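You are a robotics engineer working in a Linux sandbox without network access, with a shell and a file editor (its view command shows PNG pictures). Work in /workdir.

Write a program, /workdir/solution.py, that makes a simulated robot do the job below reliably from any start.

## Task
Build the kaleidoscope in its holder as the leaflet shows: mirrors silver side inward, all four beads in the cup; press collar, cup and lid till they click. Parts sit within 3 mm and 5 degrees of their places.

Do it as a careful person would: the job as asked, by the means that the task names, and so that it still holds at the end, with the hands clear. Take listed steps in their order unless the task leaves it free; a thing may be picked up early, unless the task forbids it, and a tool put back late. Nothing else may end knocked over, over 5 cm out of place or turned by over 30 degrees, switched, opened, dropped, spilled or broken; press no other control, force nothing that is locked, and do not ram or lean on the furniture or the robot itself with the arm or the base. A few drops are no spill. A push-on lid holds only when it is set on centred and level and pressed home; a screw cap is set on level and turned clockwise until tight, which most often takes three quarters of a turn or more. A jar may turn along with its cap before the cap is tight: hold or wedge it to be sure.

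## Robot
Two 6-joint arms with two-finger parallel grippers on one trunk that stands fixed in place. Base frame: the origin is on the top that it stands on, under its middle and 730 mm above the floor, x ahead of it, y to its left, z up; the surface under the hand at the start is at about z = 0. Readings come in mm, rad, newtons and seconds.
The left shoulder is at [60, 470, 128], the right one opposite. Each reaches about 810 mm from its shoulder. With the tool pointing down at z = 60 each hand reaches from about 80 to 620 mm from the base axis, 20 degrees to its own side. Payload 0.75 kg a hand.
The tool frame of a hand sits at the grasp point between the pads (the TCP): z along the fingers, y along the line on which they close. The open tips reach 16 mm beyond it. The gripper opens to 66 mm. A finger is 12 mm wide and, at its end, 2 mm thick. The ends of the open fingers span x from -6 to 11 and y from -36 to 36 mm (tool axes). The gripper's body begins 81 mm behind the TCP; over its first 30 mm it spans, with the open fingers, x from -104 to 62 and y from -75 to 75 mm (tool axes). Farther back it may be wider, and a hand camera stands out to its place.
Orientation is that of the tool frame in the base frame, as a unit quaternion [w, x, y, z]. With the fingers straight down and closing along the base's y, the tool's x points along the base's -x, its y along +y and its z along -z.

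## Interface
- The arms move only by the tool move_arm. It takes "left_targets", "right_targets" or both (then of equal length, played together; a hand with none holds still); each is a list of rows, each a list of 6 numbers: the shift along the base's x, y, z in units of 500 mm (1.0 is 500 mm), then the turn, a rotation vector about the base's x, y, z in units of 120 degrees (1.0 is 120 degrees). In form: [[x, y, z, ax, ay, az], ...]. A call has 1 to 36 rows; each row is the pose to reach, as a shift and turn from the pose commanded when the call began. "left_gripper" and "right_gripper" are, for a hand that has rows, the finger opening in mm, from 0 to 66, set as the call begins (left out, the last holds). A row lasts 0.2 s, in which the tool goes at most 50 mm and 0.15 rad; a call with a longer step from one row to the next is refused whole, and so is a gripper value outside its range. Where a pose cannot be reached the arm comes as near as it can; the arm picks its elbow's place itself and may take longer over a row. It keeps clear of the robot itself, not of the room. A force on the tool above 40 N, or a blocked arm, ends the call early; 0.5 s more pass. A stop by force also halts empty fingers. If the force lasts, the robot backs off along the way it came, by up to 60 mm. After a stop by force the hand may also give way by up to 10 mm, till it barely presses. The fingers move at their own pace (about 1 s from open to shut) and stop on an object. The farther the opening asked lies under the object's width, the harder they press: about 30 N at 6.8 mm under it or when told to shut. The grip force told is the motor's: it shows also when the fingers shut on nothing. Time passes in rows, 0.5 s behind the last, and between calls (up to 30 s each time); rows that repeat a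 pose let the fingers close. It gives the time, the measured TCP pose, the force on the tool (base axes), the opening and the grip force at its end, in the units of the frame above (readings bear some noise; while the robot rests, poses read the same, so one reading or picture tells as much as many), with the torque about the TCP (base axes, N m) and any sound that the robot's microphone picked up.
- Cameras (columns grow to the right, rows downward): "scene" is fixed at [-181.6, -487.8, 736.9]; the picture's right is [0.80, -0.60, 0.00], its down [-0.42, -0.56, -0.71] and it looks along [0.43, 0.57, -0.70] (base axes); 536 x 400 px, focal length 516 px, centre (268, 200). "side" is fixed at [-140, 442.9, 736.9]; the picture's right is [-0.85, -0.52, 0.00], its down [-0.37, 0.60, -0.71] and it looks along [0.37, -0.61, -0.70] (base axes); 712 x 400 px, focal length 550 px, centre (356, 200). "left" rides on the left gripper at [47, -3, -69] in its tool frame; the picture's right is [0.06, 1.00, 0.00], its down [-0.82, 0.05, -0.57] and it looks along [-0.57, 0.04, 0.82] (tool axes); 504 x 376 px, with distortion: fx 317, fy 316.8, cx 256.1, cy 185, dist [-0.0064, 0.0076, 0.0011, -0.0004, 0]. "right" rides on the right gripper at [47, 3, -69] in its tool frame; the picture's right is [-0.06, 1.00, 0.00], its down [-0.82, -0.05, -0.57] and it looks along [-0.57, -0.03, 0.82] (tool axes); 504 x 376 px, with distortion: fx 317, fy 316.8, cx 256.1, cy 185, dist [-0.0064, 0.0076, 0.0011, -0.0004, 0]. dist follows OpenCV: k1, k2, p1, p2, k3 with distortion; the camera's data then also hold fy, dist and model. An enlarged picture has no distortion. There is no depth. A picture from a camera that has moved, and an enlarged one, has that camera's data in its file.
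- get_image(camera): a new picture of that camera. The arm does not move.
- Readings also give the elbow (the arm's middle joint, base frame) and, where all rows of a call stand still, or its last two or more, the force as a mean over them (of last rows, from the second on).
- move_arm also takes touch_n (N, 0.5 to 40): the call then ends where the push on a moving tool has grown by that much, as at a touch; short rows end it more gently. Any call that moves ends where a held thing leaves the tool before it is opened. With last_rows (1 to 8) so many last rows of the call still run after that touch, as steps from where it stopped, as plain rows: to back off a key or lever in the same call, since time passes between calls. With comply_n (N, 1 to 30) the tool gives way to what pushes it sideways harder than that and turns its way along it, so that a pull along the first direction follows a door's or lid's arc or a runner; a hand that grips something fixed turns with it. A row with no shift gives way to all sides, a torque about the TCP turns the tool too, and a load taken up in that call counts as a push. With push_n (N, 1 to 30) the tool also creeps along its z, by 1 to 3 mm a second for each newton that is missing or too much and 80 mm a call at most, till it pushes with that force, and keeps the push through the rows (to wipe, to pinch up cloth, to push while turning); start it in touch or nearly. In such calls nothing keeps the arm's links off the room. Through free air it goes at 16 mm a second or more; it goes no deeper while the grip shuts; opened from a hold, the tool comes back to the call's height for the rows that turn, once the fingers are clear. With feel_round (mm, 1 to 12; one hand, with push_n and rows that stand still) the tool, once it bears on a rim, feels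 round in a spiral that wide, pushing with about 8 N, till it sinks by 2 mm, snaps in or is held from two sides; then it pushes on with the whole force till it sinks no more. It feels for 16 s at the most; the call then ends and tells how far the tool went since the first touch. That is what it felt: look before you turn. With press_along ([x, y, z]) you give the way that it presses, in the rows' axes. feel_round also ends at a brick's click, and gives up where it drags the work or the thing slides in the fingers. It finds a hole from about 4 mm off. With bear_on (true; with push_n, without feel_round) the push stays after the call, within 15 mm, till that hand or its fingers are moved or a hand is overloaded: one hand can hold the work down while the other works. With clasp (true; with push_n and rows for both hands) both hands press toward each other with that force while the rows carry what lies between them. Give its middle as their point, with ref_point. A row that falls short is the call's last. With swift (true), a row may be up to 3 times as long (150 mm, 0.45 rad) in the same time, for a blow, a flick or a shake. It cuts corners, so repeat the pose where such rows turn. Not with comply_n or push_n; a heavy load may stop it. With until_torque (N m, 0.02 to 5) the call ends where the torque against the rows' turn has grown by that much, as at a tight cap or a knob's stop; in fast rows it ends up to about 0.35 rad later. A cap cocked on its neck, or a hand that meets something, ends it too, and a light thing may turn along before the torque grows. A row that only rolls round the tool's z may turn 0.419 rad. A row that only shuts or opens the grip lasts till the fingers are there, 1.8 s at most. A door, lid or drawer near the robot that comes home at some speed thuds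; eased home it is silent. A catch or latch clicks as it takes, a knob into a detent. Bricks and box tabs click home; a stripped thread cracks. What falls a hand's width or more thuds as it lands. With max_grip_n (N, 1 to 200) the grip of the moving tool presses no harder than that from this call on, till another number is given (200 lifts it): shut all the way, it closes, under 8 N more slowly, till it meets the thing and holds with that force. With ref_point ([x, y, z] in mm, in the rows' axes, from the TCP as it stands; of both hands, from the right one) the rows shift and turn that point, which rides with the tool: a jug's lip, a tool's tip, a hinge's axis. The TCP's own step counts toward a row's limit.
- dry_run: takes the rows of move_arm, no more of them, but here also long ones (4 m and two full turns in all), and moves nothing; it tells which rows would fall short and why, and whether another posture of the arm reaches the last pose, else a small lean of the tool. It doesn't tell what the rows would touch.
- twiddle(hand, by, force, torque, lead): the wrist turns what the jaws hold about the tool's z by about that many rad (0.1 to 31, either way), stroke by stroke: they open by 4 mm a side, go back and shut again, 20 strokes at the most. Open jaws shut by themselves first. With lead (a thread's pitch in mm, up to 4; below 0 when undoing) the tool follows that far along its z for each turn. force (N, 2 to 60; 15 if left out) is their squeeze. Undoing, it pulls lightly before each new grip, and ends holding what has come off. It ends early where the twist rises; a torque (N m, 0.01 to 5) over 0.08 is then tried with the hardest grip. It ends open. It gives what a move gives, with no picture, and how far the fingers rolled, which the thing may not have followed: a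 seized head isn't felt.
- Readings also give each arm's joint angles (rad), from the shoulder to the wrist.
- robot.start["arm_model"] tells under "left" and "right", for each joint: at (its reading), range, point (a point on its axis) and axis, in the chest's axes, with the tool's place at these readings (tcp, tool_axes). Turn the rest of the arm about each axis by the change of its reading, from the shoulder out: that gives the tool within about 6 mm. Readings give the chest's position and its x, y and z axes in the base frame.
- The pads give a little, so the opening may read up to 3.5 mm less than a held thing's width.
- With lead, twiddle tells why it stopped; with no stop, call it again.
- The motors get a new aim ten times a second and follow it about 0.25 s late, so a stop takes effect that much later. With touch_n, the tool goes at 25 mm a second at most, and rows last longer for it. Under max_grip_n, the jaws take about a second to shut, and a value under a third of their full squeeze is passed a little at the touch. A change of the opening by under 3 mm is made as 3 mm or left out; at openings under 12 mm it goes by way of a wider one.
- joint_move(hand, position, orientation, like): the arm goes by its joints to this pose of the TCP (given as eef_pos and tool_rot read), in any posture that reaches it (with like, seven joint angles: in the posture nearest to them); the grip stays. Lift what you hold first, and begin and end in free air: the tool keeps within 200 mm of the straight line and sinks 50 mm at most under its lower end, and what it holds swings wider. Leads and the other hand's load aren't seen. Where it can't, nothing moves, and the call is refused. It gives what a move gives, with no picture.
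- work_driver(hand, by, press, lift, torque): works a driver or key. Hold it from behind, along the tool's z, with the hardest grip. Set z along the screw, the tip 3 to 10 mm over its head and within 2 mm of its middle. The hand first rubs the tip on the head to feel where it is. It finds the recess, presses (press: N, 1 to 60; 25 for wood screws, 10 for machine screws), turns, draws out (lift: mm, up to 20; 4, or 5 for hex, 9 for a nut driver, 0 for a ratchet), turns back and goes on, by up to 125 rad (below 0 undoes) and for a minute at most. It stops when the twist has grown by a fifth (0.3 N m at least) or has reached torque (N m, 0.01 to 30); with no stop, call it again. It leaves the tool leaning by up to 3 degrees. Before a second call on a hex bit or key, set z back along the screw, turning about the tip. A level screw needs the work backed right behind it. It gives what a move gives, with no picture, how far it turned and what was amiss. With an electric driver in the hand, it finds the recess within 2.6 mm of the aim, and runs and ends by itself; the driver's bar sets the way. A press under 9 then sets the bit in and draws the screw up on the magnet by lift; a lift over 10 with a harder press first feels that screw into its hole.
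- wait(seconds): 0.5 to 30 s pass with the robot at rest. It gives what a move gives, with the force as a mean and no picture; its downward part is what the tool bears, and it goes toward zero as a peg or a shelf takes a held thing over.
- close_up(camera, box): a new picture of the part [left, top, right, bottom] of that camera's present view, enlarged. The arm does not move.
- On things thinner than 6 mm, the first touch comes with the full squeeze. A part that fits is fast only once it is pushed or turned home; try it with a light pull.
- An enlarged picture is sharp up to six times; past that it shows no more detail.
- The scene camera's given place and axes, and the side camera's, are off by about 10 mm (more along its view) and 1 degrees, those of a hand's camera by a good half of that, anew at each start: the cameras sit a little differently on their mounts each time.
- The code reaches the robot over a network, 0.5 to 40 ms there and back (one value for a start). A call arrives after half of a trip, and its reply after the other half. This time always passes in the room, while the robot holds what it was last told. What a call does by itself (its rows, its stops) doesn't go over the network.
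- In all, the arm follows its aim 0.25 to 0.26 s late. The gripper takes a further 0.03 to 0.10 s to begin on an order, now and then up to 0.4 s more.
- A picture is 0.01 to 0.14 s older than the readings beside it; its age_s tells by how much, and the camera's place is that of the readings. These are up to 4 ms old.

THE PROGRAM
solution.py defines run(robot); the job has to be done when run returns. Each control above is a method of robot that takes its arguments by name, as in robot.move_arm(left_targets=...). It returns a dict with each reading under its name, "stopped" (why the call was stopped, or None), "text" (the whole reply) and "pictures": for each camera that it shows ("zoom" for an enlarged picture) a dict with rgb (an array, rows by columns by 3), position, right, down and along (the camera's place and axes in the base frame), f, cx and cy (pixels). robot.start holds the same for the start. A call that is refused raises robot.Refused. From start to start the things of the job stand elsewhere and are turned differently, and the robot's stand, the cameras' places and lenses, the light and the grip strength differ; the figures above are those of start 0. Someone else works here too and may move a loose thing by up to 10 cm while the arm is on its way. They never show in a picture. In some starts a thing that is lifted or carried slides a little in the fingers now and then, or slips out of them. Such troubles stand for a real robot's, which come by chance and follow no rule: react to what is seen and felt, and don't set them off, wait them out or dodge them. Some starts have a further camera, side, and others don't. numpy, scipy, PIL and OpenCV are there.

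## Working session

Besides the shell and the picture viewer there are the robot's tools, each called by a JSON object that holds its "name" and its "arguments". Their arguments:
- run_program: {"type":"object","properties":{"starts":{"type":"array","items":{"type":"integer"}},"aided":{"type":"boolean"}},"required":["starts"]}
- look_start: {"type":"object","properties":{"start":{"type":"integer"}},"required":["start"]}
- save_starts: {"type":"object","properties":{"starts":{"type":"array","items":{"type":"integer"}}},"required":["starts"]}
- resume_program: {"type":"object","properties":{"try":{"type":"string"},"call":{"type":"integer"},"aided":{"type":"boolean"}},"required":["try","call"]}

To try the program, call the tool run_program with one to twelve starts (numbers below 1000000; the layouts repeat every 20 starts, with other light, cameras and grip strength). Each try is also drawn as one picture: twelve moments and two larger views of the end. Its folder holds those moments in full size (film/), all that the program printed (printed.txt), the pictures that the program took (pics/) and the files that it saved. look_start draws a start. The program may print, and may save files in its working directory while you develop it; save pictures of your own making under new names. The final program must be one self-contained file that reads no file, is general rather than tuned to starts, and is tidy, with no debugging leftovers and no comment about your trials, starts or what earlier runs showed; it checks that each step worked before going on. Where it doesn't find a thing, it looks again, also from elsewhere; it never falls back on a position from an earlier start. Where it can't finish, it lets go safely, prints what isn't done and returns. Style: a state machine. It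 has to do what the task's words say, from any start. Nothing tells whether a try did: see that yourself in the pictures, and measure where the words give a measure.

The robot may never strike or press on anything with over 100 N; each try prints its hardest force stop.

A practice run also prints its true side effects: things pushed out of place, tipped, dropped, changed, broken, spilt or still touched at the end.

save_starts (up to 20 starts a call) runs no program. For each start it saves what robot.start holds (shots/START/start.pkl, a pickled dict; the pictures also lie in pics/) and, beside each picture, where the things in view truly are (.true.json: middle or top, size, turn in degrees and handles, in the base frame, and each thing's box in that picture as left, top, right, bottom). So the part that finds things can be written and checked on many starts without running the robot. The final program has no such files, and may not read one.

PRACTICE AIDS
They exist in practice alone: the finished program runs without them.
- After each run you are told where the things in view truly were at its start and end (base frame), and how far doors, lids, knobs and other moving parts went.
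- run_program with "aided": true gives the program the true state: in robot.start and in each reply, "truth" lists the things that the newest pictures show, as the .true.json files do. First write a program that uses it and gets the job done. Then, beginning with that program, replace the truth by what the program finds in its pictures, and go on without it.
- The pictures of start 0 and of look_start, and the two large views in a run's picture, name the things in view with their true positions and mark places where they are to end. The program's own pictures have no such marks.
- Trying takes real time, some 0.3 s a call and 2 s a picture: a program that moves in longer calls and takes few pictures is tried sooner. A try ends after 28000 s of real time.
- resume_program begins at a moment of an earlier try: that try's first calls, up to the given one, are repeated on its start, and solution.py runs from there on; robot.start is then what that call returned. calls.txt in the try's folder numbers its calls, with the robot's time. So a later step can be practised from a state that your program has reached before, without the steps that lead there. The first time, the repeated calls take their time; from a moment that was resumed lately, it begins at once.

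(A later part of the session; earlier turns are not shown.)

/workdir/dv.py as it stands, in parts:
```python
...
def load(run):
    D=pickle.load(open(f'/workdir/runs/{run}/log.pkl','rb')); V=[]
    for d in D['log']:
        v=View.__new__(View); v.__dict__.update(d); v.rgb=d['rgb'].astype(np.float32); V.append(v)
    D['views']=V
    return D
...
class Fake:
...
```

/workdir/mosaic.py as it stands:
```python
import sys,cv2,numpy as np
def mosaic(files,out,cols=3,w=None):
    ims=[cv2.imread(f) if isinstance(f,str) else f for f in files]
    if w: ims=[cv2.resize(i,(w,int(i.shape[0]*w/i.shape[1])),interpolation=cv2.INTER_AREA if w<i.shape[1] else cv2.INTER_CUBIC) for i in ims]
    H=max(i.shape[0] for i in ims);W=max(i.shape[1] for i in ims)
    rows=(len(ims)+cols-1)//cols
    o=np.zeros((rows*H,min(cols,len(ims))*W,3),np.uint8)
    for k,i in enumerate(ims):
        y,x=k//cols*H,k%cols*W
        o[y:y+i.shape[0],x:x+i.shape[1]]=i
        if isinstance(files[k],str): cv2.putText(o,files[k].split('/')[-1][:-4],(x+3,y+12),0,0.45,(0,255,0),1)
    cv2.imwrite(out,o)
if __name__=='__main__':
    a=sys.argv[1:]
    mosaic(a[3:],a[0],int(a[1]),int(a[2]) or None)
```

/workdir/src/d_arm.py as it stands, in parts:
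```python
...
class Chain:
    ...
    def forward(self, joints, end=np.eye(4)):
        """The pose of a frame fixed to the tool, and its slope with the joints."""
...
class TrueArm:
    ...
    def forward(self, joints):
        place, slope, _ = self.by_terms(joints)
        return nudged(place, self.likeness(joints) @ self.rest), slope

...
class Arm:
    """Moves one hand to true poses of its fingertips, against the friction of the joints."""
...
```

{"name": "run_program", "arguments": {"starts": [200,202,204,206,207,209,210,211], "aided": true}}

```text
start 200: the program ran to its end; ended at 647 s after 335 calls; force stops 0; side effects: kal tube tipped; picture: runs/014_start200/film.png
truly, at the start (base frame, mm): mirror strip middle [213.0, 185.0, 63.0], turned -90.0 degrees; mirror strip middle [213.0, 125.0, 63.0], turned -90.0 degrees; mirror strip middle [213.0, 65.0, 63.0], turned -90.0 degrees; faceted bead middle [128.0, -31.0, 20.0], turned -48.0 degrees; faceted bead middle [258.0, -59.0, 20.0], turned -7.0 degrees; faceted bead middle [88.0, -155.0, 20.0], turned 77.0 degrees; faceted bead middle [163.0, -249.0, 8.0], turned 132.0 degrees; tube collar middle [280.0, 82.0, 26.0], turned -156.0 degrees; bead cup middle [204.0, -131.0, 27.0], turned -166.0 degrees; frosted lid middle [240.0, -237.0, 16.0], turned -55.0 degrees; kaleidoscope leaflet middle [475.0, -20.0, 133.0], turned -94.0 degrees; kaleidoscope tube middle [183.0, -10.0, 58.0], turned -90.0 degrees; teal painting smock middle [399.0, -367.0, 24.0], its own corners (two of the hem, then the upper outer ends) [[412.0, -271.0, 5.0], [487.0, -453.0, 3.0], [424.0, -410.0, 8.0], [344.0, -373.0, 3.0]], the middle of its top edge [465.0, -343.0, 1.0], 20% lying open;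 kit board middle [163.0, -10.0, 19.0], turned -90.0 degrees; yellow painted t-shirt middle [396.0, 359.0, 32.0], its own corners (two of the hem, then the upper outer ends) [[317.0, 355.0, 1.0], [389.0, 363.0, 1.0], [445.0, 261.0, 1.0], [341.0, 436.0, 1.0]], the middle of its top edge [480.0, 337.0, 5.0], 20% lying open
truly, at the end (base frame, mm): mirror strip middle [213.0, 185.0, 63.0], turned -90.0 degrees; mirror strip middle [213.0, 125.0, 63.0], turned -90.0 degrees; mirror strip middle [154.0, 0.0, 77.0], turned -97.0 degrees; faceted bead middle [128.0, -31.0, 20.0], turned -48.0 degrees; faceted bead middle [258.0, -59.0, 20.0], turned -7.0 degrees; faceted bead middle [88.0, -155.0, 20.0], turned 77.0 degrees; faceted bead middle [163.0, -249.0, 8.0], turned 132.0 degrees; tube collar middle [280.0, 82.0, 26.0], turned -156.0 degrees; bead cup middle [204.0, -131.0, 27.0], turned -166.0 degrees; frosted lid middle [240.0, -237.0, 16.0], turned -55.0 degrees; yellow painted t-shirt middle [396.0, 359.0, 32.0], its own corners (two of the hem, then the upper outer ends) [[317.0, 355.0, 1.0], [389.0, 363.0, 1.0], [445.0, 261.0, 1.0], [341.0, 436.0, 1.0]], the middle of its top edge [480.0, 337.0, 5.0], 20% lying open; teal painting smock middle [399.0, -367.0, 24.0], its own corners (two of the hem, then the upper outer ends) [[412.0, -271.0, 5.0], [487.0, -453.0, 3.0], [424.0, -410.0, 8.0], [344.0, -373.0, 3.0]], the middle of its top edge [465.0, -343.0, 1.0], 20% lying open; kaleidoscope tube middle [158.0, -4.0, 64.0], turned -97.0 degrees
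Giving up: the mirror 1 could not be built in
Not done: mirror 1, mirror 2, mirror 3, collar, cup, red bead, green bead, orange bead, purple bead, lid
built 0 13000000000 704s look_around:mirror 1 look_around:mirror 1 look_around:mirror 1 look_around:mirror 1 look_around:mirror 1 look_around:mirror 1 look_around:mirror 1 look_around:mirror 1 look_around:mirror 1 look_around:mirror 1 look_around:mirror 1

start 202: the program ran to its end; ended at 846 s after 570 calls; force stops 0; side effects: none; picture: runs/014_start202/film.png
truly, at the start (base frame, mm): mirror strip middle [213.0, 235.0, 63.0], turned -90.0 degrees; mirror strip middle [213.0, 175.0, 63.0], turned -90.0 degrees; mirror strip middle [213.0, 115.0, 63.0], turned -90.0 degrees; faceted bead middle [136.0, -55.0, 20.0], turned -2.0 degrees; faceted bead middle [211.0, -53.0, 20.0], turned -63.0 degrees; faceted bead middle [260.0, -159.0, 20.0], turned 56.0 degrees; faceted bead middle [249.0, 12.0, 20.0], turned 96.0 degrees; tube collar middle [151.0, 279.0, 28.0], turned -137.0 degrees; bead cup middle [78.0, 181.0, 27.0], turned 43.0 degrees; frosted lid middle [208.0, -143.0, 18.0], turned 90.0 degrees; yellow painted t-shirt middle [396.0, 409.0, 32.0], its own corners (two of the hem, then the upper outer ends) [[317.0, 405.0, 1.0], [389.0, 413.0, 1.0], [445.0, 311.0, 1.0], [341.0, 486.0, 1.0]], the middle of its top edge [480.0, 387.0, 5.0], 20% lying open; teal painting smock middle [399.0, -317.0, 24.0], its own corners (two of the hem, then the upper outer ends) [[412.0, -221.0, 5.0], [487.0, -403.0, 3.0], [423.0, -360.0, 8.0], [344.0, -323.0, 3.0]], the middle of its top edge [465.0, -293.0, 1.0], 20% lying open; kaleidoscope leaflet middle [434.0, 50.0, 133.0], turned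 -101.0 degrees
truly, at the end (base frame, mm): mirror strip middle [178.0, 29.0, 67.0], turned 151.0 degrees; mirror strip middle [177.0, 49.0, 67.0], turned 31.0 degrees; mirror strip middle [195.0, 40.0, 67.0], turned -89.0 degrees; faceted bead middle [193.0, 42.0, 132.0], turned 57.0 degrees; faceted bead middle [177.0, 52.0, 132.0], turned -109.0 degrees; faceted bead middle [179.0, 30.0, 132.0], turned 143.0 degrees; faceted bead middle [249.0, 12.0, 20.0], turned 96.0 degrees; tube collar middle [183.0, 40.0, 112.0], turned 163.0 degrees; bead cup middle [183.0, 40.0, 135.0], turned -32.0 degrees; frosted lid middle [208.0, -143.0, 18.0], turned 90.0 degrees; yellow painted t-shirt middle [396.0, 409.0, 32.0], its own corners (two of the hem, then the upper outer ends) [[317.0, 405.0, 1.0], [389.0, 413.0, 1.0], [445.0, 311.0, 1.0], [341.0, 486.0, 1.0]], the middle of its top edge [480.0, 387.0, 5.0], 20% lying open; teal painting smock middle [399.0, -317.0, 24.0], its own corners (two of the hem, then the upper outer ends) [[412.0, -221.0, 5.0], [487.0, -403.0, 3.0], [423.0, -360.0, 8.0], [344.0, -323.0, 3.0]], the middle of its top edge [465.0, -293.0, 1.0], 20% lying open; kaleidoscope leaflet middle [434.0, 50.0, 133.0], turned -101.0 degrees; kaleidoscope tube middle [183.0, 40.0, 58.0], turned -89.0 degrees; kit board middle [163.0, 40.0, 19.0], turned -90.0 degrees
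Giving up: the purple bead could not be built in
Not done: purple bead, lid
built 8 12121111130 883s look_around:purple bead look_around:purple bead look_around:purple bead look_around:purple bead look_around:purple bead look_around:purple bead

start 204: the program ran to its end; ended at 587 s after 424 calls; force stops 0; side effects: none; picture: runs/014_start204/film.png
truly, at the start (base frame, mm): mirror strip middle [213.0, 235.0, 63.0], turned -90.0 degrees; mirror strip middle [213.0, 175.0, 63.0], turned -90.0 degrees; mirror strip middle [213.0, 115.0, 63.0], turned -90.0 degrees; faceted bead middle [86.0, 2.0, 20.0], turned -92.0 degrees; faceted bead middle [168.0, 238.0, 20.0], turned 79.0 degrees; faceted bead middle [195.0, -74.0, 20.0], turned -153.0 degrees; faceted bead middle [205.0, -112.0, 20.0], turned 163.0 degrees; tube collar middle [280.0, 216.0, 26.0], turned -83.0 degrees; bead cup middle [53.0, 183.0, 24.0], turned 110.0 degrees; frosted lid middle [198.0, -172.0, 18.0], turned 27.0 degrees; yellow painted t-shirt middle [396.0, 409.0, 32.0], its own corners (two of the hem, then the upper outer ends) [[317.0, 405.0, 1.0], [389.0, 413.0, 1.0], [445.0, 311.0, 1.0], [341.0, 486.0, 1.0]], the middle of its top edge [480.0, 387.0, 5.0], 20% lying open; teal painting smock middle [399.0, -317.0, 24.0], its own corners (two of the hem, then the upper outer ends) [[412.0, -221.0, 5.0], [487.0, -403.0, 3.0], [423.0, -360.0, 8.0], [344.0, -323.0, 3.0]], the middle of its top edge [465.0, -293.0, 1.0], 20% lying open
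truly, at the end (base frame, mm): mirror strip middle [178.0, 30.0, 67.0], turned 150.0 degrees; mirror strip middle [177.0, 50.0, 67.0], turned 30.0 degrees; mirror strip middle [195.0, 40.0, 67.0], turned -90.0 degrees; faceted bead middle [195.0, 40.0, 132.0], turned -129.0 degrees; faceted bead middle [170.0, 44.0, 132.0], turned -87.0 degrees; faceted bead middle [181.0, 29.0, 132.0], turned 148.0 degrees; faceted bead middle [185.0, 54.0, 132.0], turned -37.0 degrees; tube collar middle [183.0, 40.0, 112.0], turned 26.0 degrees; bead cup middle [183.0, 40.0, 135.0], turned 30.0 degrees; frosted lid middle [183.0, 40.0, 147.0], turned 102.0 degrees; yellow painted t-shirt middle [396.0, 409.0, 32.0], its own corners (two of the hem, then the upper outer ends) [[317.0, 405.0, 1.0], [389.0, 413.0, 1.0], [445.0, 311.0, 1.0], [341.0, 486.0, 1.0]], the middle of its top edge [480.0, 387.0, 5.0], 20% lying open; teal painting smock middle [399.0, -317.0, 24.0], its own corners (two of the hem, then the upper outer ends) [[412.0, -221.0, 5.0], [487.0, -403.0, 3.0], [423.0, -360.0, 8.0], [344.0, -323.0, 3.0]], the middle of its top edge [465.0, -293.0, 1.0], 20% lying open; kaleidoscope tube middle [183.0, 40.0, 58.0], turned -90.0 degrees; kit board middle [163.0, 40.0, 19.0], turned -90.0 degrees; kaleidoscope leaflet middle [459.0, 24.0, 133.0], turned -95.0 degrees
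The kaleidoscope is built.
built 10 1111111111 690s

start 206: the program ran to its end; ended at 747 s after 494 calls; force stops 0; side effects: none; picture: runs/014_start206/film.png
truly, at the start (base frame, mm): mirror strip middle [213.0, 235.0, 63.0], turned -90.0 degrees; mirror strip middle [213.0, 175.0, 63.0], turned -90.0 degrees; mirror strip middle [213.0, 115.0, 63.0], turned -90.0 degrees; faceted bead middle [150.0, 90.0, 20.0], turned -168.0 degrees; faceted bead middle [76.0, -181.0, 20.0], turned 13.0 degrees; faceted bead middle [64.0, 140.0, 20.0], turned 77.0 degrees; faceted bead middle [182.0, -67.0, 20.0], turned 5.0 degrees; tube collar middle [114.0, 200.0, 30.0], turned 10.0 degrees; bead cup middle [275.0, 91.0, 23.0], turned -145.0 degrees; frosted lid middle [208.0, -143.0, 18.0], turned 90.0 degrees; kaleidoscope leaflet middle [498.0, 34.0, 133.0], turned -91.0 degrees; kaleidoscope tube middle [183.0, 40.0, 58.0], turned -90.0 degrees; kit board middle [163.0, 40.0, 19.0], turned -90.0 degrees; teal painting smock middle [399.0, -317.0, 24.0], its own corners (two of the hem, then the upper outer ends) [[412.0, -221.0, 5.0], [487.0, -403.0, 3.0], [424.0, -360.0, 8.0], [344.0, -323.0, 3.0]], the middle of its top edge [465.0, -293.0, 1.0], 20% lying open; yellow painted t-shirt middle [396.0, 409.0, 32.0], its own corners (two of the hem, then the upper outer ends) [[317.0, 405.0, 1.0], [389.0, 413.0, 1.0], [445.0, 311.0, 1.0], [341.0, 486.0, 1.0]], the middle of its top edge [480.0, 387.0, 5.0], 20% lying open
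truly, at the end (base frame, mm): mirror strip middle [178.0, 30.0, 67.0], turned 151.0 degrees; mirror strip middle [178.0, 50.0, 67.0], turned 31.0 degrees; mirror strip middle [195.0, 41.0, 67.0], turned -89.0 degrees; faceted bead middle [191.0, 38.0, 132.0], turned 167.0 degrees; faceted bead middle [189.0, 53.0, 132.0], turned -140.0 degrees; faceted bead middle [177.0, 30.0, 132.0], turned -23.0 degrees; faceted bead middle [174.0, 48.0, 132.0], turned -163.0 degrees; tube collar middle [183.0, 40.0, 112.0], turned -62.0 degrees; bead cup middle [183.0, 40.0, 135.0], turned -26.0 degrees; frosted lid middle [183.0, 40.0, 147.0], turned 165.0 degrees; yellow painted t-shirt middle [396.0, 409.0, 32.0], its own corners (two of the hem, then the upper outer ends) [[317.0, 405.0, 1.0], [389.0, 413.0, 1.0], [445.0, 311.0, 1.0], [341.0, 486.0, 1.0]], the middle of its top edge [480.0, 387.0, 5.0], 20% lying open; teal painting smock middle [399.0, -317.0, 24.0], its own corners (two of the hem, then the upper outer ends) [[412.0, -221.0, 5.0], [487.0, -403.0, 3.0], [424.0, -360.0, 8.0], [344.0, -323.0, 3.0]], the middle of its top edge [465.0, -293.0, 1.0], 20% lying open; kaleidoscope tube middle [183.0, 40.0, 58.0], turned -89.0 degrees; kit board middle [163.0, 40.0, 19.0], turned -90.0 degrees
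The kaleidoscope is built.
built 10 2111151111 825s look_around:red bead look_around:red bead

start 207: the program ran to its end; ended at 795 s after 493 calls; force stops 0; side effects: none; picture: runs/014_start207/film.png
truly, at the start (base frame, mm): mirror strip middle [213.0, 235.0, 63.0], turned -90.0 degrees; mirror strip middle [213.0, 175.0, 63.0], turned -90.0 degrees; mirror strip middle [213.0, 115.0, 63.0], turned -90.0 degrees; faceted bead middle [158.0, -46.0, 20.0], turned 168.0 degrees; faceted bead middle [214.0, -110.0, 20.0], turned 62.0 degrees; faceted bead middle [243.0, 11.0, 20.0], turned -5.0 degrees; faceted bead middle [250.0, -118.0, 20.0], turned 149.0 degrees; tube collar middle [151.0, 139.0, 30.0], turned -104.0 degrees; bead cup middle [228.0, -55.0, 27.0], turned 110.0 degrees; frosted lid middle [242.0, -189.0, 15.0], turned -142.0 degrees; kaleidoscope leaflet middle [466.0, 22.0, 133.0], turned -84.0 degrees; kaleidoscope tube middle [183.0, 40.0, 58.0], turned -90.0 degrees; teal painting smock middle [399.0, -317.0, 24.0], its own corners (two of the hem, then the upper outer ends) [[412.0, -221.0, 5.0], [487.0, -403.0, 3.0], [423.0, -360.0, 8.0], [344.0, -323.0, 3.0]], the middle of its top edge [465.0, -293.0, 1.0], 20% lying open; kit board middle [163.0, 40.0, 19.0], turned -90.0 degrees; yellow painted t-shirt middle [396.0, 409.0, 32.0], its own corners (two of the hem, then the upper outer ends) [[317.0, 405.0, 1.0], [389.0, 413.0, 1.0], [445.0, 311.0, 1.0], [341.0, 486.0, 1.0]], the middle of its top edge [480.0, 387.0, 5.0], 20% lying open
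truly, at the end (base frame, mm): mirror strip middle [177.0, 31.0, 67.0], turned 151.0 degrees; mirror strip middle [178.0, 51.0, 67.0], turned 31.0 degrees; mirror strip middle [195.0, 40.0, 67.0], turned -89.0 degrees; faceted bead middle [196.0, 41.0, 132.0], turned 119.0 degrees; faceted bead middle [177.0, 48.0, 132.0], turned -101.0 degrees; faceted bead middle [243.0, 11.0, 20.0], turned -5.0 degrees; faceted bead middle [250.0, -118.0, 20.0], turned 149.0 degrees; tube collar middle [183.0, 40.0, 112.0], turned 122.0 degrees; bead cup middle [183.0, 40.0, 135.0], turned 50.0 degrees; frosted lid middle [243.0, -189.0, 15.0], turned -142.0 degrees; yellow painted t-shirt middle [396.0, 409.0, 32.0], its own corners (two of the hem, then the upper outer ends) [[317.0, 405.0, 1.0], [389.0, 413.0, 1.0], [445.0, 311.0, 1.0], [341.0, 486.0, 1.0]], the middle of its top edge [480.0, 387.0, 5.0], 20% lying open; teal painting smock middle [399.0, -317.0, 24.0], its own corners (two of the hem, then the upper outer ends) [[412.0, -221.0, 5.0], [487.0, -403.0, 3.0], [423.0, -360.0, 8.0], [344.0, -323.0, 3.0]], the middle of its top edge [465.0, -293.0, 1.0], 20% lying open; kaleidoscope tube middle [183.0, 40.0, 58.0], turned -89.0 degrees; kit board middle [163.0, 40.0, 19.0], turned -90.0 degrees; kaleidoscope leaflet middle [466.0, 22.0, 133.0], turned -84.0 degrees
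Giving up: the orange bead could not be built in
Not done: orange bead, purple bead, lid
built 7 11112111300 828s look_around:orange bead look_around:orange bead look_around:orange bead look_around:orange bead look_around:orange bead look_around:orange bead

start 209: the program ran to its end; ended at 756 s after 547 calls; force stops 0; side effects: kal tube tipped; picture: runs/014_start209/film.png
truly, at the start (base frame, mm): mirror strip middle [213.0, 185.0, 63.0], turned -90.0 degrees; mirror strip middle [213.0, 125.0, 63.0], turned -90.0 degrees; mirror strip middle [213.0, 65.0, 63.0], turned -90.0 degrees; faceted bead middle [147.0, -71.0, 20.0], turned 154.0 degrees; faceted bead middle [130.0, 192.0, 20.0], turned -43.0 degrees; faceted bead middle [237.0, -157.0, 20.0], turned -129.0 degrees; faceted bead middle [182.0, 85.0, 20.0], turned 63.0 degrees; tube collar middle [277.0, 98.0, 26.0], turned 140.0 degrees; bead cup middle [275.0, -48.0, 23.0], turned 113.0 degrees; frosted lid middle [250.0, -223.0, 17.0], turned -26.0 degrees; kaleidoscope tube middle [183.0, -10.0, 58.0], turned -90.0 degrees; kaleidoscope leaflet middle [496.0, -12.0, 133.0], turned -91.0 degrees; yellow painted t-shirt middle [396.0, 359.0, 32.0], its own corners (two of the hem, then the upper outer ends) [[317.0, 355.0, 1.0], [389.0, 363.0, 1.0], [445.0, 261.0, 1.0], [341.0, 436.0, 1.0]], the middle of its top edge [480.0, 337.0, 5.0], 20% lying open; kit board middle [163.0, -10.0, 19.0], turned -90.0 degrees; teal painting smock middle [399.0, -367.0, 24.0], its own corners (two of the hem, then the upper outer ends) [[412.0, -271.0, 5.0], [487.0, -453.0, 3.0], [424.0, -410.0, 8.0], [344.0, -373.0, 3.0]], the middle of its top edge [465.0, -343.0, 1.0], 20%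 lying open
truly, at the end (base frame, mm): mirror strip middle [264.0, 21.0, 54.0], turned 79.0 degrees; mirror strip middle [259.0, 19.0, 35.0], turned -115.0 degrees; mirror strip middle [256.0, 4.0, 47.0], turned 10.0 degrees; faceted bead middle [321.0, -24.0, 26.0], turned 65.0 degrees; faceted bead middle [322.0, -10.0, 17.0], turned 84.0 degrees; faceted bead middle [327.0, -10.0, 32.0], turned 4.0 degrees; faceted bead middle [330.0, 2.0, 24.0], turned -171.0 degrees; tube collar middle [299.0, 0.0, 37.0], turned 51.0 degrees; bead cup middle [320.0, -8.0, 32.0], turned -108.0 degrees; frosted lid middle [331.0, -12.0, 29.0], turned 4.0 degrees; teal painting smock middle [399.0, -367.0, 24.0], its own corners (two of the hem, then the upper outer ends) [[412.0, -271.0, 5.0], [487.0, -453.0, 3.0], [424.0, -410.0, 8.0], [344.0, -373.0, 3.0]], the middle of its top edge [465.0, -343.0, 1.0], 20% lying open; yellow painted t-shirt middle [396.0, 359.0, 32.0], its own corners (two of the hem, then the upper outer ends) [[317.0, 355.0, 1.0], [389.0, 363.0, 1.0], [445.0, 261.0, 1.0], [341.0, 436.0, 1.0]], the middle of its top edge [480.0, 337.0, 5.0], 20% lying open; kaleidoscope tube middle [249.0, 18.0, 48.0], turned 13.0 degrees
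Giving up: the lid cannot be reached
Not done: lid
built 9 1211111119 819s slid:mirror[-1.  1.  8.] look_around:lid look_around:lid

start 210: the program ran to its end; ended at 899 s after 596 calls; force stops 0; side effects: none; picture: runs/014_start210/film.png
truly, at the start (base frame, mm): mirror strip middle [213.0, 235.0, 63.0], turned -90.0 degrees; mirror strip middle [213.0, 175.0, 63.0], turned -90.0 degrees; mirror strip middle [213.0, 115.0, 63.0], turned -90.0 degrees; faceted bead middle [83.0, 29.0, 20.0], turned -16.0 degrees; faceted bead middle [254.0, 10.0, 20.0], turned 78.0 degrees; faceted bead middle [124.0, -184.0, 20.0], turned -94.0 degrees; faceted bead middle [273.0, -84.0, 8.0], turned -180.0 degrees; tube collar middle [164.0, 130.0, 30.0], turned 167.0 degrees; bead cup middle [185.0, -55.0, 27.0], turned 57.0 degrees; frosted lid middle [208.0, -188.0, 18.0], turned -41.0 degrees; kaleidoscope tube middle [183.0, 40.0, 58.0], turned -90.0 degrees; kaleidoscope leaflet middle [491.0, 26.0, 133.0], turned -91.0 degrees; kit board middle [163.0, 40.0, 19.0], turned -90.0 degrees; yellow painted t-shirt middle [396.0, 409.0, 32.0], its own corners (two of the hem, then the upper outer ends) [[317.0, 405.0, 1.0], [389.0, 413.0, 1.0], [445.0, 311.0, 1.0], [341.0, 486.0, 1.0]], the middle of its top edge [480.0, 387.0, 5.0], 20% lying open; teal painting smock middle [399.0, -317.0, 24.0], its own corners (two of the hem, then the upper outer ends) [[412.0, -221.0, 5.0], [487.0, -403.0, 3.0], [423.0, -360.0, 8.0], [344.0, -323.0, 3.0]], the middle of its top edge [465.0, -293.0, 1.0], 20% lying open
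truly, at the end (base frame, mm): mirror strip middle [178.0, 30.0, 67.0], turned 150.0 degrees; mirror strip middle [178.0, 51.0, 67.0], turned 30.0 degrees; mirror strip middle [195.0, 40.0, 67.0], turned -90.0 degrees; faceted bead middle [193.0, 39.0, 132.0], turned -145.0 degrees; faceted bead middle [185.0, 53.0, 132.0], turned 131.0 degrees; faceted bead middle [124.0, -184.0, 20.0], turned -94.0 degrees; faceted bead middle [273.0, -84.0, 8.0], turned -180.0 degrees; tube collar middle [183.0, 40.0, 112.0], turned -58.0 degrees; bead cup middle [183.0, 40.0, 135.0], turned 87.0 degrees; frosted lid middle [208.0, -188.0, 18.0], turned -41.0 degrees; yellow painted t-shirt middle [396.0, 409.0, 32.0], its own corners (two of the hem, then the upper outer ends) [[317.0, 405.0, 1.0], [389.0, 413.0, 1.0], [445.0, 311.0, 1.0], [341.0, 486.0, 1.0]], the middle of its top edge [480.0, 387.0, 5.0], 20% lying open; teal painting smock middle [399.0, -317.0, 24.0], its own corners (two of the hem, then the upper outer ends) [[412.0, -221.0, 5.0], [487.0, -403.0, 3.0], [423.0, -360.0, 8.0], [344.0, -323.0, 3.0]], the middle of its top edge [465.0, -293.0, 1.0], 20% lying open; kaleidoscope tube middle [183.0, 40.0, 58.0], turned -90.0 degrees; kit board middle [163.0, 40.0, 19.0], turned -90.0 degrees
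Giving up: the green bead could not be built in
Not done: green bead, orange bead, purple bead, lid
built 6 21111113000 947s look_around:green bead look_around:green bead look_around:green bead look_around:green bead look_around:green bead look_around:green bead look_around:green bead look_around:green bead look_around:green bead look_around:green bead look_around:green bead

start 211: the program ran to its end; ended at 569 s after 415 calls; force stops 0; side effects: none; picture: runs/014_start211/film.png
truly, at the start (base frame, mm): mirror strip middle [213.0, 235.0, 63.0], turned -90.0 degrees; mirror strip middle [213.0, 175.0, 63.0], turned -90.0 degrees; mirror strip middle [213.0, 115.0, 63.0], turned -90.0 degrees; faceted bead middle [157.0, 120.0, 20.0], turned -14.0 degrees; faceted bead middle [257.0, -40.0, 20.0], turned -96.0 degrees; faceted bead middle [71.0, -162.0, 20.0], turned -140.0 degrees; faceted bead middle [153.0, -59.0, 20.0], turned 86.0 degrees; tube collar middle [106.0, 196.0, 30.0], turned -119.0 degrees; bead cup middle [275.0, 99.0, 23.0], turned -105.0 degrees; frosted lid middle [269.0, -156.0, 16.0], turned -172.0 degrees; kaleidoscope tube middle [183.0, 40.0, 58.0], turned -90.0 degrees; kaleidoscope leaflet middle [495.0, 41.0, 133.0], turned -93.0 degrees; kit board middle [163.0, 40.0, 19.0], turned -90.0 degrees; yellow painted t-shirt middle [396.0, 409.0, 32.0], its own corners (two of the hem, then the upper outer ends) [[317.0, 405.0, 1.0], [389.0, 413.0, 1.0], [445.0, 311.0, 1.0], [341.0, 486.0, 1.0]], the middle of its top edge [480.0, 387.0, 5.0], 20% lying open; teal painting smock middle [399.0, -317.0, 24.0], its own corners (two of the hem, then the upper outer ends) [[412.0, -221.0, 5.0], [487.0, -403.0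, 3.0], [424.0, -360.0, 8.0], [344.0, -323.0, 3.0]], the middle of its top edge [465.0, -293.0, 1.0], 20% lying open
truly, at the end (base frame, mm): mirror strip middle [177.0, 31.0, 67.0], turned 150.0 degrees; mirror strip middle [178.0, 51.0, 67.0], turned 30.0 degrees; mirror strip middle [195.0, 41.0, 67.0], turned -90.0 degrees; faceted bead middle [194.0, 44.0, 132.0], turned -126.0 degrees; faceted bead middle [182.0, 53.0, 132.0], turned 150.0 degrees; faceted bead middle [175.0, 38.0, 132.0], turned -72.0 degrees; faceted bead middle [185.0, 27.0, 132.0], turned -33.0 degrees; tube collar middle [183.0, 41.0, 112.0], turned 166.0 degrees; bead cup middle [183.0, 41.0, 135.0], turned 14.0 degrees; frosted lid middle [183.0, 41.0, 147.0], turned -83.0 degrees; yellow painted t-shirt middle [396.0, 409.0, 32.0], its own corners (two of the hem, then the upper outer ends) [[317.0, 405.0, 1.0], [389.0, 413.0, 1.0], [445.0, 311.0, 1.0], [341.0, 486.0, 1.0]], the middle of its top edge [480.0, 387.0, 5.0], 20% lying open; teal painting smock middle [399.0, -317.0, 24.0], its own corners (two of the hem, then the upper outer ends) [[412.0, -221.0, 5.0], [487.0, -403.0, 3.0], [424.0, -360.0, 8.0], [344.0, -323.0, 3.0]], the middle of its top edge [465.0, -293.0, 1.0], 20% lying open; kaleidoscope tube middle [183.0, 41.0, 58.0], turned -90.0 degrees; kit board middle [163.0, 40.0, 19.0], turned -90.0 degrees
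The kaleidoscope is built.
built 10 1111111112 647s slid:lid[-1. -0.  6.]
```

```bash
cd /workdir; sed -n '/^take mirror 1/,/^look_around/p' runs/014_start200/log.txt | cut -c1-185 | head -52; echo ======; sed -n '/^carry_over lid/,/^look_around/p' runs/014_start209/log.txt | cut -c1-185| head -50
```

```text
take mirror 1 left t=74 n=23
. line [ 30.1 75.4 119.7] err [ 0.3 -0.3 -0.2] [-0.5 -0. 0. ] F [ 0. -2. 4.]
. line [30.2 75.3 99.7] err [ 0.4 -0.3 -2.4] [ 0.4 -0.1 0.1] F [-2. 5. -1.]
. grip 0 -> 1.3 31.2
. line [ 30.2 74.3 132. ] err [-0.2 0.2 -1.8] [ 0.3 -0.2 0. ] F [-0. -1. -6.]
carry_over mirror 1 left t=80 n=27
. line [ 30.1 74.5 217.1] err [-0.7 -0.6 0.6] [ 0.1 0.3 -0.1] F [-5. 11. -6.]
. learn v13 (160, 0.8) [0.3 0.3 0.4] [ 0. -0. -0.]
. held [ 0.82 0. 84.36] z[0.18 0.01] yaw 90.1 | true [ 30. 76. 183.] yaw -90.0 tilt 1 est-true [-0.3 -0.6 1.8]
. line [ 11.8 -1.1 212.5] err [ 0.5 -1.5 -1.5] [ 0.1 -0.2 -0.2] F [ 5. -16. 6.]
aim mirror 1 left t=84 n=30
. learn v14 (286, 0.93) [-0.3 -0.3 -1.1] [ 0.3 -0. 0.2]
. learn v15 (293, 0.87) [0.4 0.4 0.9] [ 0. -0. 0.]
. held [ 2.2 0.24 84.8 ] z[ 0.23 -0.14] yaw 89.4 | true [ 12. -1. 175.] yaw -90.0 tilt 1 est-true [0.2 0.8 1.2]
. line [ 11.7 -2.5 196.7] err [ 0.2 -0.3 -1.6] [ 0.2 -0.1 0.1] F [ 6. -20. 6.]
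. learn v16 (279, 0.93) [ 0. -0.1 0. ] [0. 0. 0.]
. learn v17 (277, 0.87) [ 0.3 -0. 0.2] [0. 0. 0.]
. held [ 1.67 0.25 85. ] z[ 0.51 -0.17] yaw 89.4 | true [ 12. -1. 160.] yaw -90.0 tilt 1 est-true [0.1 0.4 1.1]
. line [ 11.8 -2.4 192.9] err [ 0. -0.1 0.2] [-0.1 -0.1 0.1] F [ 5. -19. 6.]
insert mirror 1 left t=88 n=32
. line [ 11.8 -2.4 181.9] err [-0.1 -0.1 2.7] [-0. -0. -0.] F [ 4. -16. 6.]
. line [ 11.8 -2.4 150. ] err [ 0.7 -1.2 -0.6] [-0. 0.3 -0.1] F [ 5. -17. 3.]
. line [ 11.8 -2.4 106.9] err [-0.4 1. -2.7] [ 0.1 0. -0. ] F [ 4. -11. 4.]
release mirror 1 left t=93 n=35
. grip 9 -> 8.6 0.0
. line [ 9.4 -1.8 158. ] err [ 0.9 1.2 -1.3] [0.5 0.1 0.4] F [ 1. -0. -6.]
check mirror 1 left t=97 n=37
. line [ -0. 11.9 156. ] err [-0.4 -1.2 0.6] [-0.4 0.2 0.1] F [ 4. -13. 3.]
. grip 66 -> 65.9 0.1
. learn v18 (244, 0.51) [0.2 1.3 0.2] [-0.1 -0. 0.1]
. learn v19 None [0. 0. 0.] [ 0. -0. -0.]
. seated mirror 1 None | true [ 30. 195. 63.] tilt 0; [ 30. 135. 63.] tilt 0; [-29. 10. 77.] tilt 67; tube [-25. 6. 64.] -97.0 67
. line [ 30. -5.1 156. ] err [ 0.5 -0.4 0.5] [-0.3 -0.1 -0. ] F [-2. 4. 0.]
. grip 66 -> 65.9 0.1
. learn v20 (221, 0.53) [-0.1 -0.7 -0.1] [ 0.2 -0. -0. ]
. learn v21 None [0. 0. 0.] [ 0. -0. -0.]
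. seated mirror 1 None | true [ 30. 195. 63.] tilt 0; [ 30. 135. 63.] tilt 0; [-29. 10. 77.] tilt 67; tube [-25. 6. 64.] -97.0 67
. line [-20.1 34.8 156.1] err [-1.8 -0.3 0.5] [ 0. -0.1 0. ] F [ 4. -14. 3.]
. grip 66 -> 65.9 0.0
. learn v22 (271, 0.54) [-0.1 -0.5 -0.2] [0. 0.1 0. ]
. learn v23 None [0. 0. 0.] [ 0. -0. -0.]
. seated mirror 1 None | true [ 30. 195. 63.] tilt 0; [ 30. 135. 63.] tilt 0; [-29. 10. 77.] tilt 67; tube [-25. 6. 64.] -97.0 67
choose mirror 1 left t=110 n=46
look_around mirror 1 left t=110 n=46
======
carry_over lid right t=636 n=380
. line [ 68.9 -217.2 190.7] err [-1.1 -0.7 0.1] [ 0.1 -0.3 0.4] F [-0. -0. -6.]
. learn v89 (122, 0.84) [-0.1 -0.4 0.2] [-0. 0.1 -0.1]
. held [0.15 0.57 1.27] z[ 0.97 -3.13] yaw -39.8 | true [ 68. -219. 194.] yaw -25.0 tilt 20 est-true [ 0.8 -0.8 1.4]
. line [ 0.5 0.1 166. ] err [-0. -0.3 -0.3] [-0. 0.1 -0.2] F [0. 2. 2.]
aim lid right t=643 n=383
. learn v90 (92, 1.0) [ 0.2 -0.1 -0. ] [ 0. 0. -0.]
. held [0.21 0.63 1.4 ] z[ 0.94 -3.37] yaw -39.7 | true [ 0. 0. 169.] yaw -88.0 tilt 0 est-true [ 0.1 -0.4 1.2]
. line [ 0.6 0.1 159.4] err [ 0.3 0.7 -0.9] [ 0.2 0.1 -0.3] F [1. 4. 4.]
. settle 4 [ 0.3 0.7 -0.9] -> [-0.1 -0.1 -4. ]
. learn v91 (99, 0.98) [ 0.1 -0.1 0. ] [0. 0. 0.]
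. held [0.22 0.63 1.37] z[ 0.85 -3.35] yaw -39.7 | true [ 0. 0. 159.] yaw -88.0 tilt 1 est-true [-0. -0.2 1.1]
. line [ 0.6 0.1 155.4] err [-0.4 0.2 -1.4] [-0. 0.1 0.2] F [ 4. 15. 3.]
insert lid right t=650 n=389
. line [ 0.6 0.1 144.4] err [-0. 0.1 1.2] [ 0. -0.1 0.2] F [ 3. 14. 3.]
press lid right t=651 n=390
. push 9 F [ 2. 10. 10.] tip [ 1.08 1.42 144.19] z[ 3.62 -0.07] yaw -99.9 w 55.3
. ! snap None F [ 1. 6. 16.] w 55.1
. push 14 F [ 1. 6. 16.] tip [ 0.74 1.96 143.64] z[3.71 0.87] yaw -99.9 w 55.1
release lid right t=656 n=393
. grip 66 -> 65.9 0.1
. ! thud None F [ -2. -13. -5.] w 65.9
. line [ 1.1 1.6 193. ] err [-0.2 -0.6 1.2] [ 0. 0.1 -0. ] F [ -2. -13. -5.]
check lid right t=660 n=395
. line [ -4. -10.8 191.1] err [ 0.8 0.9 -0.8] [-0.2 0.2 0. ] F [ 2. 13. 3.]
. grip 66 -> 65.9 0.0
. learn v92 (160, 0.89) [ 0.1 -0.1 -0. ] [0. 0. 0.]
. seated lid None | true [148. -2. 29.] tilt 103; tube [66. 28. 48.] 13.0 103
. line [-30.6 11. 189.2] err [0.2 0.2 0.2] [ 0.3 -0.2 0.1] F [1. 5. 4.]
. grip 66 -> 65.9 0.0
. learn v93 (163, 0.94) [ 0.1 -0.1 -0.3] [-0. -0. -0.]
. seated lid None | true [148. -2. 29.] tilt 103; tube [66. 28. 48.] 13.0 103
. line [-30.3 11. 193. ] err [-0. -0.5 1.7] [0.1 0. 0. ] F [ -1. -14. -6.]
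. line [ 11.8 -36.9 192.6] err [ 0.4 0.5 -0.9] [-0. -0.1 -0.2] F [ 3. 14. 3.]
. grip 66 -> 65.9 0.0
. learn v94 (193, 0.86) [-0. 0.4 0.1] [-0. 0. 0.]
. seated lid None | true [148. -2. 29.] tilt 103; tube [66. 28. 48.] 13.0 103
choose lid right t=672 n=405
look_around lid right t=672 n=405
```

```bash
cd /workdir; sed -n 386,396p runs/014_start209/calls.txt | cut -c1-330; python3 - <<'E'
from dv import *
for run,states in (('014_start209',('insert','press','release')),('014_start200',('insert','release'))):
    D=load(run); d=D['arms']
    F=[f for f in D['follow'] if f['state'] in states][-3:]
    for f in F:
        a=Arm(Fake(D['start']),f['hand']); e=d[f['hand']]; a.true.stand=e['stand']; a.true.terms=e['terms']; a.true.seen=e['seen']; a.true.rest=e['rest']
        print(run,f['state'],a.true.forward(f['j0'])[0][:3,3],'->',a.true.forward(f['j1'])[0][:3,3],'cmd-j',(f['cmd']-f['j1'])*1e3,'lag',f['lag']*1e3,len(f['path']))
E
```

```text
386 517.3 s move_arm
387 519.6 s move_arm
388 522.6 s move_arm
389 524.5 s move_arm
390 524.5 s get_image
391 526.1 s move_arm
392 526.1 s get_image
393 527.1 s move_arm
394 528.4 s move_arm
395 529.4 s move_arm
396 531.3 s move_arm
014_start209 release [-14.16  -3.26 152.44] -> [-14.2   -2.79 191.08] cmd-j [ -2.01  -4.48 -19.91   0.89   5.61  -1.46] lag [-0.92  0.16  1.98 -1.28 -1.05  1.79] 4
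014_start209 insert [  0.3    0.38 153.93] -> [  0.65   0.29 145.48] cmd-j [ -0.19 -25.85  -6.14  -0.85  -1.93   6.  ] lag [ 0.75 -1.06  6.97 -1.04 -4.68  1.09] 3
014_start209 release [  1.11   1.68 144.02] -> [  1.     1.1  194.12] cmd-j [  1.39  -3.43 -19.94   0.72   4.56  -3.05] lag [ 0.93 -1.27  5.99 -1.36 -3.77 -0.17] 5
014_start200 insert [ 13.17  -2.   187.87] -> [ 13.36  -3.32 152.41] cmd-j [ -1.25 -38.53   6.93   1.64  -7.02  -0.76] lag [ 1.88  3.85  0.11 -3.39 -0.34  1.41] 5
014_start200 insert [ 13.36  -3.32 152.41] -> [ 11.67  -1.69 107.14] cmd-j [  0.56 -11.2  -12.02  -0.72   4.24   3.04] lag [ 0.96  5.95 -1.99 -1.8   0.83  0.04] 6
014_start200 release [  9.75  -2.03 106.95] -> [ 11.28  -0.23 159.72] cmd-j [ -0.95 -37.91 -11.98  -0.6   -2.71  -1.47] lag [ 1.13  5.28  0.11 -1.9  -1.27  0.19] 6
```

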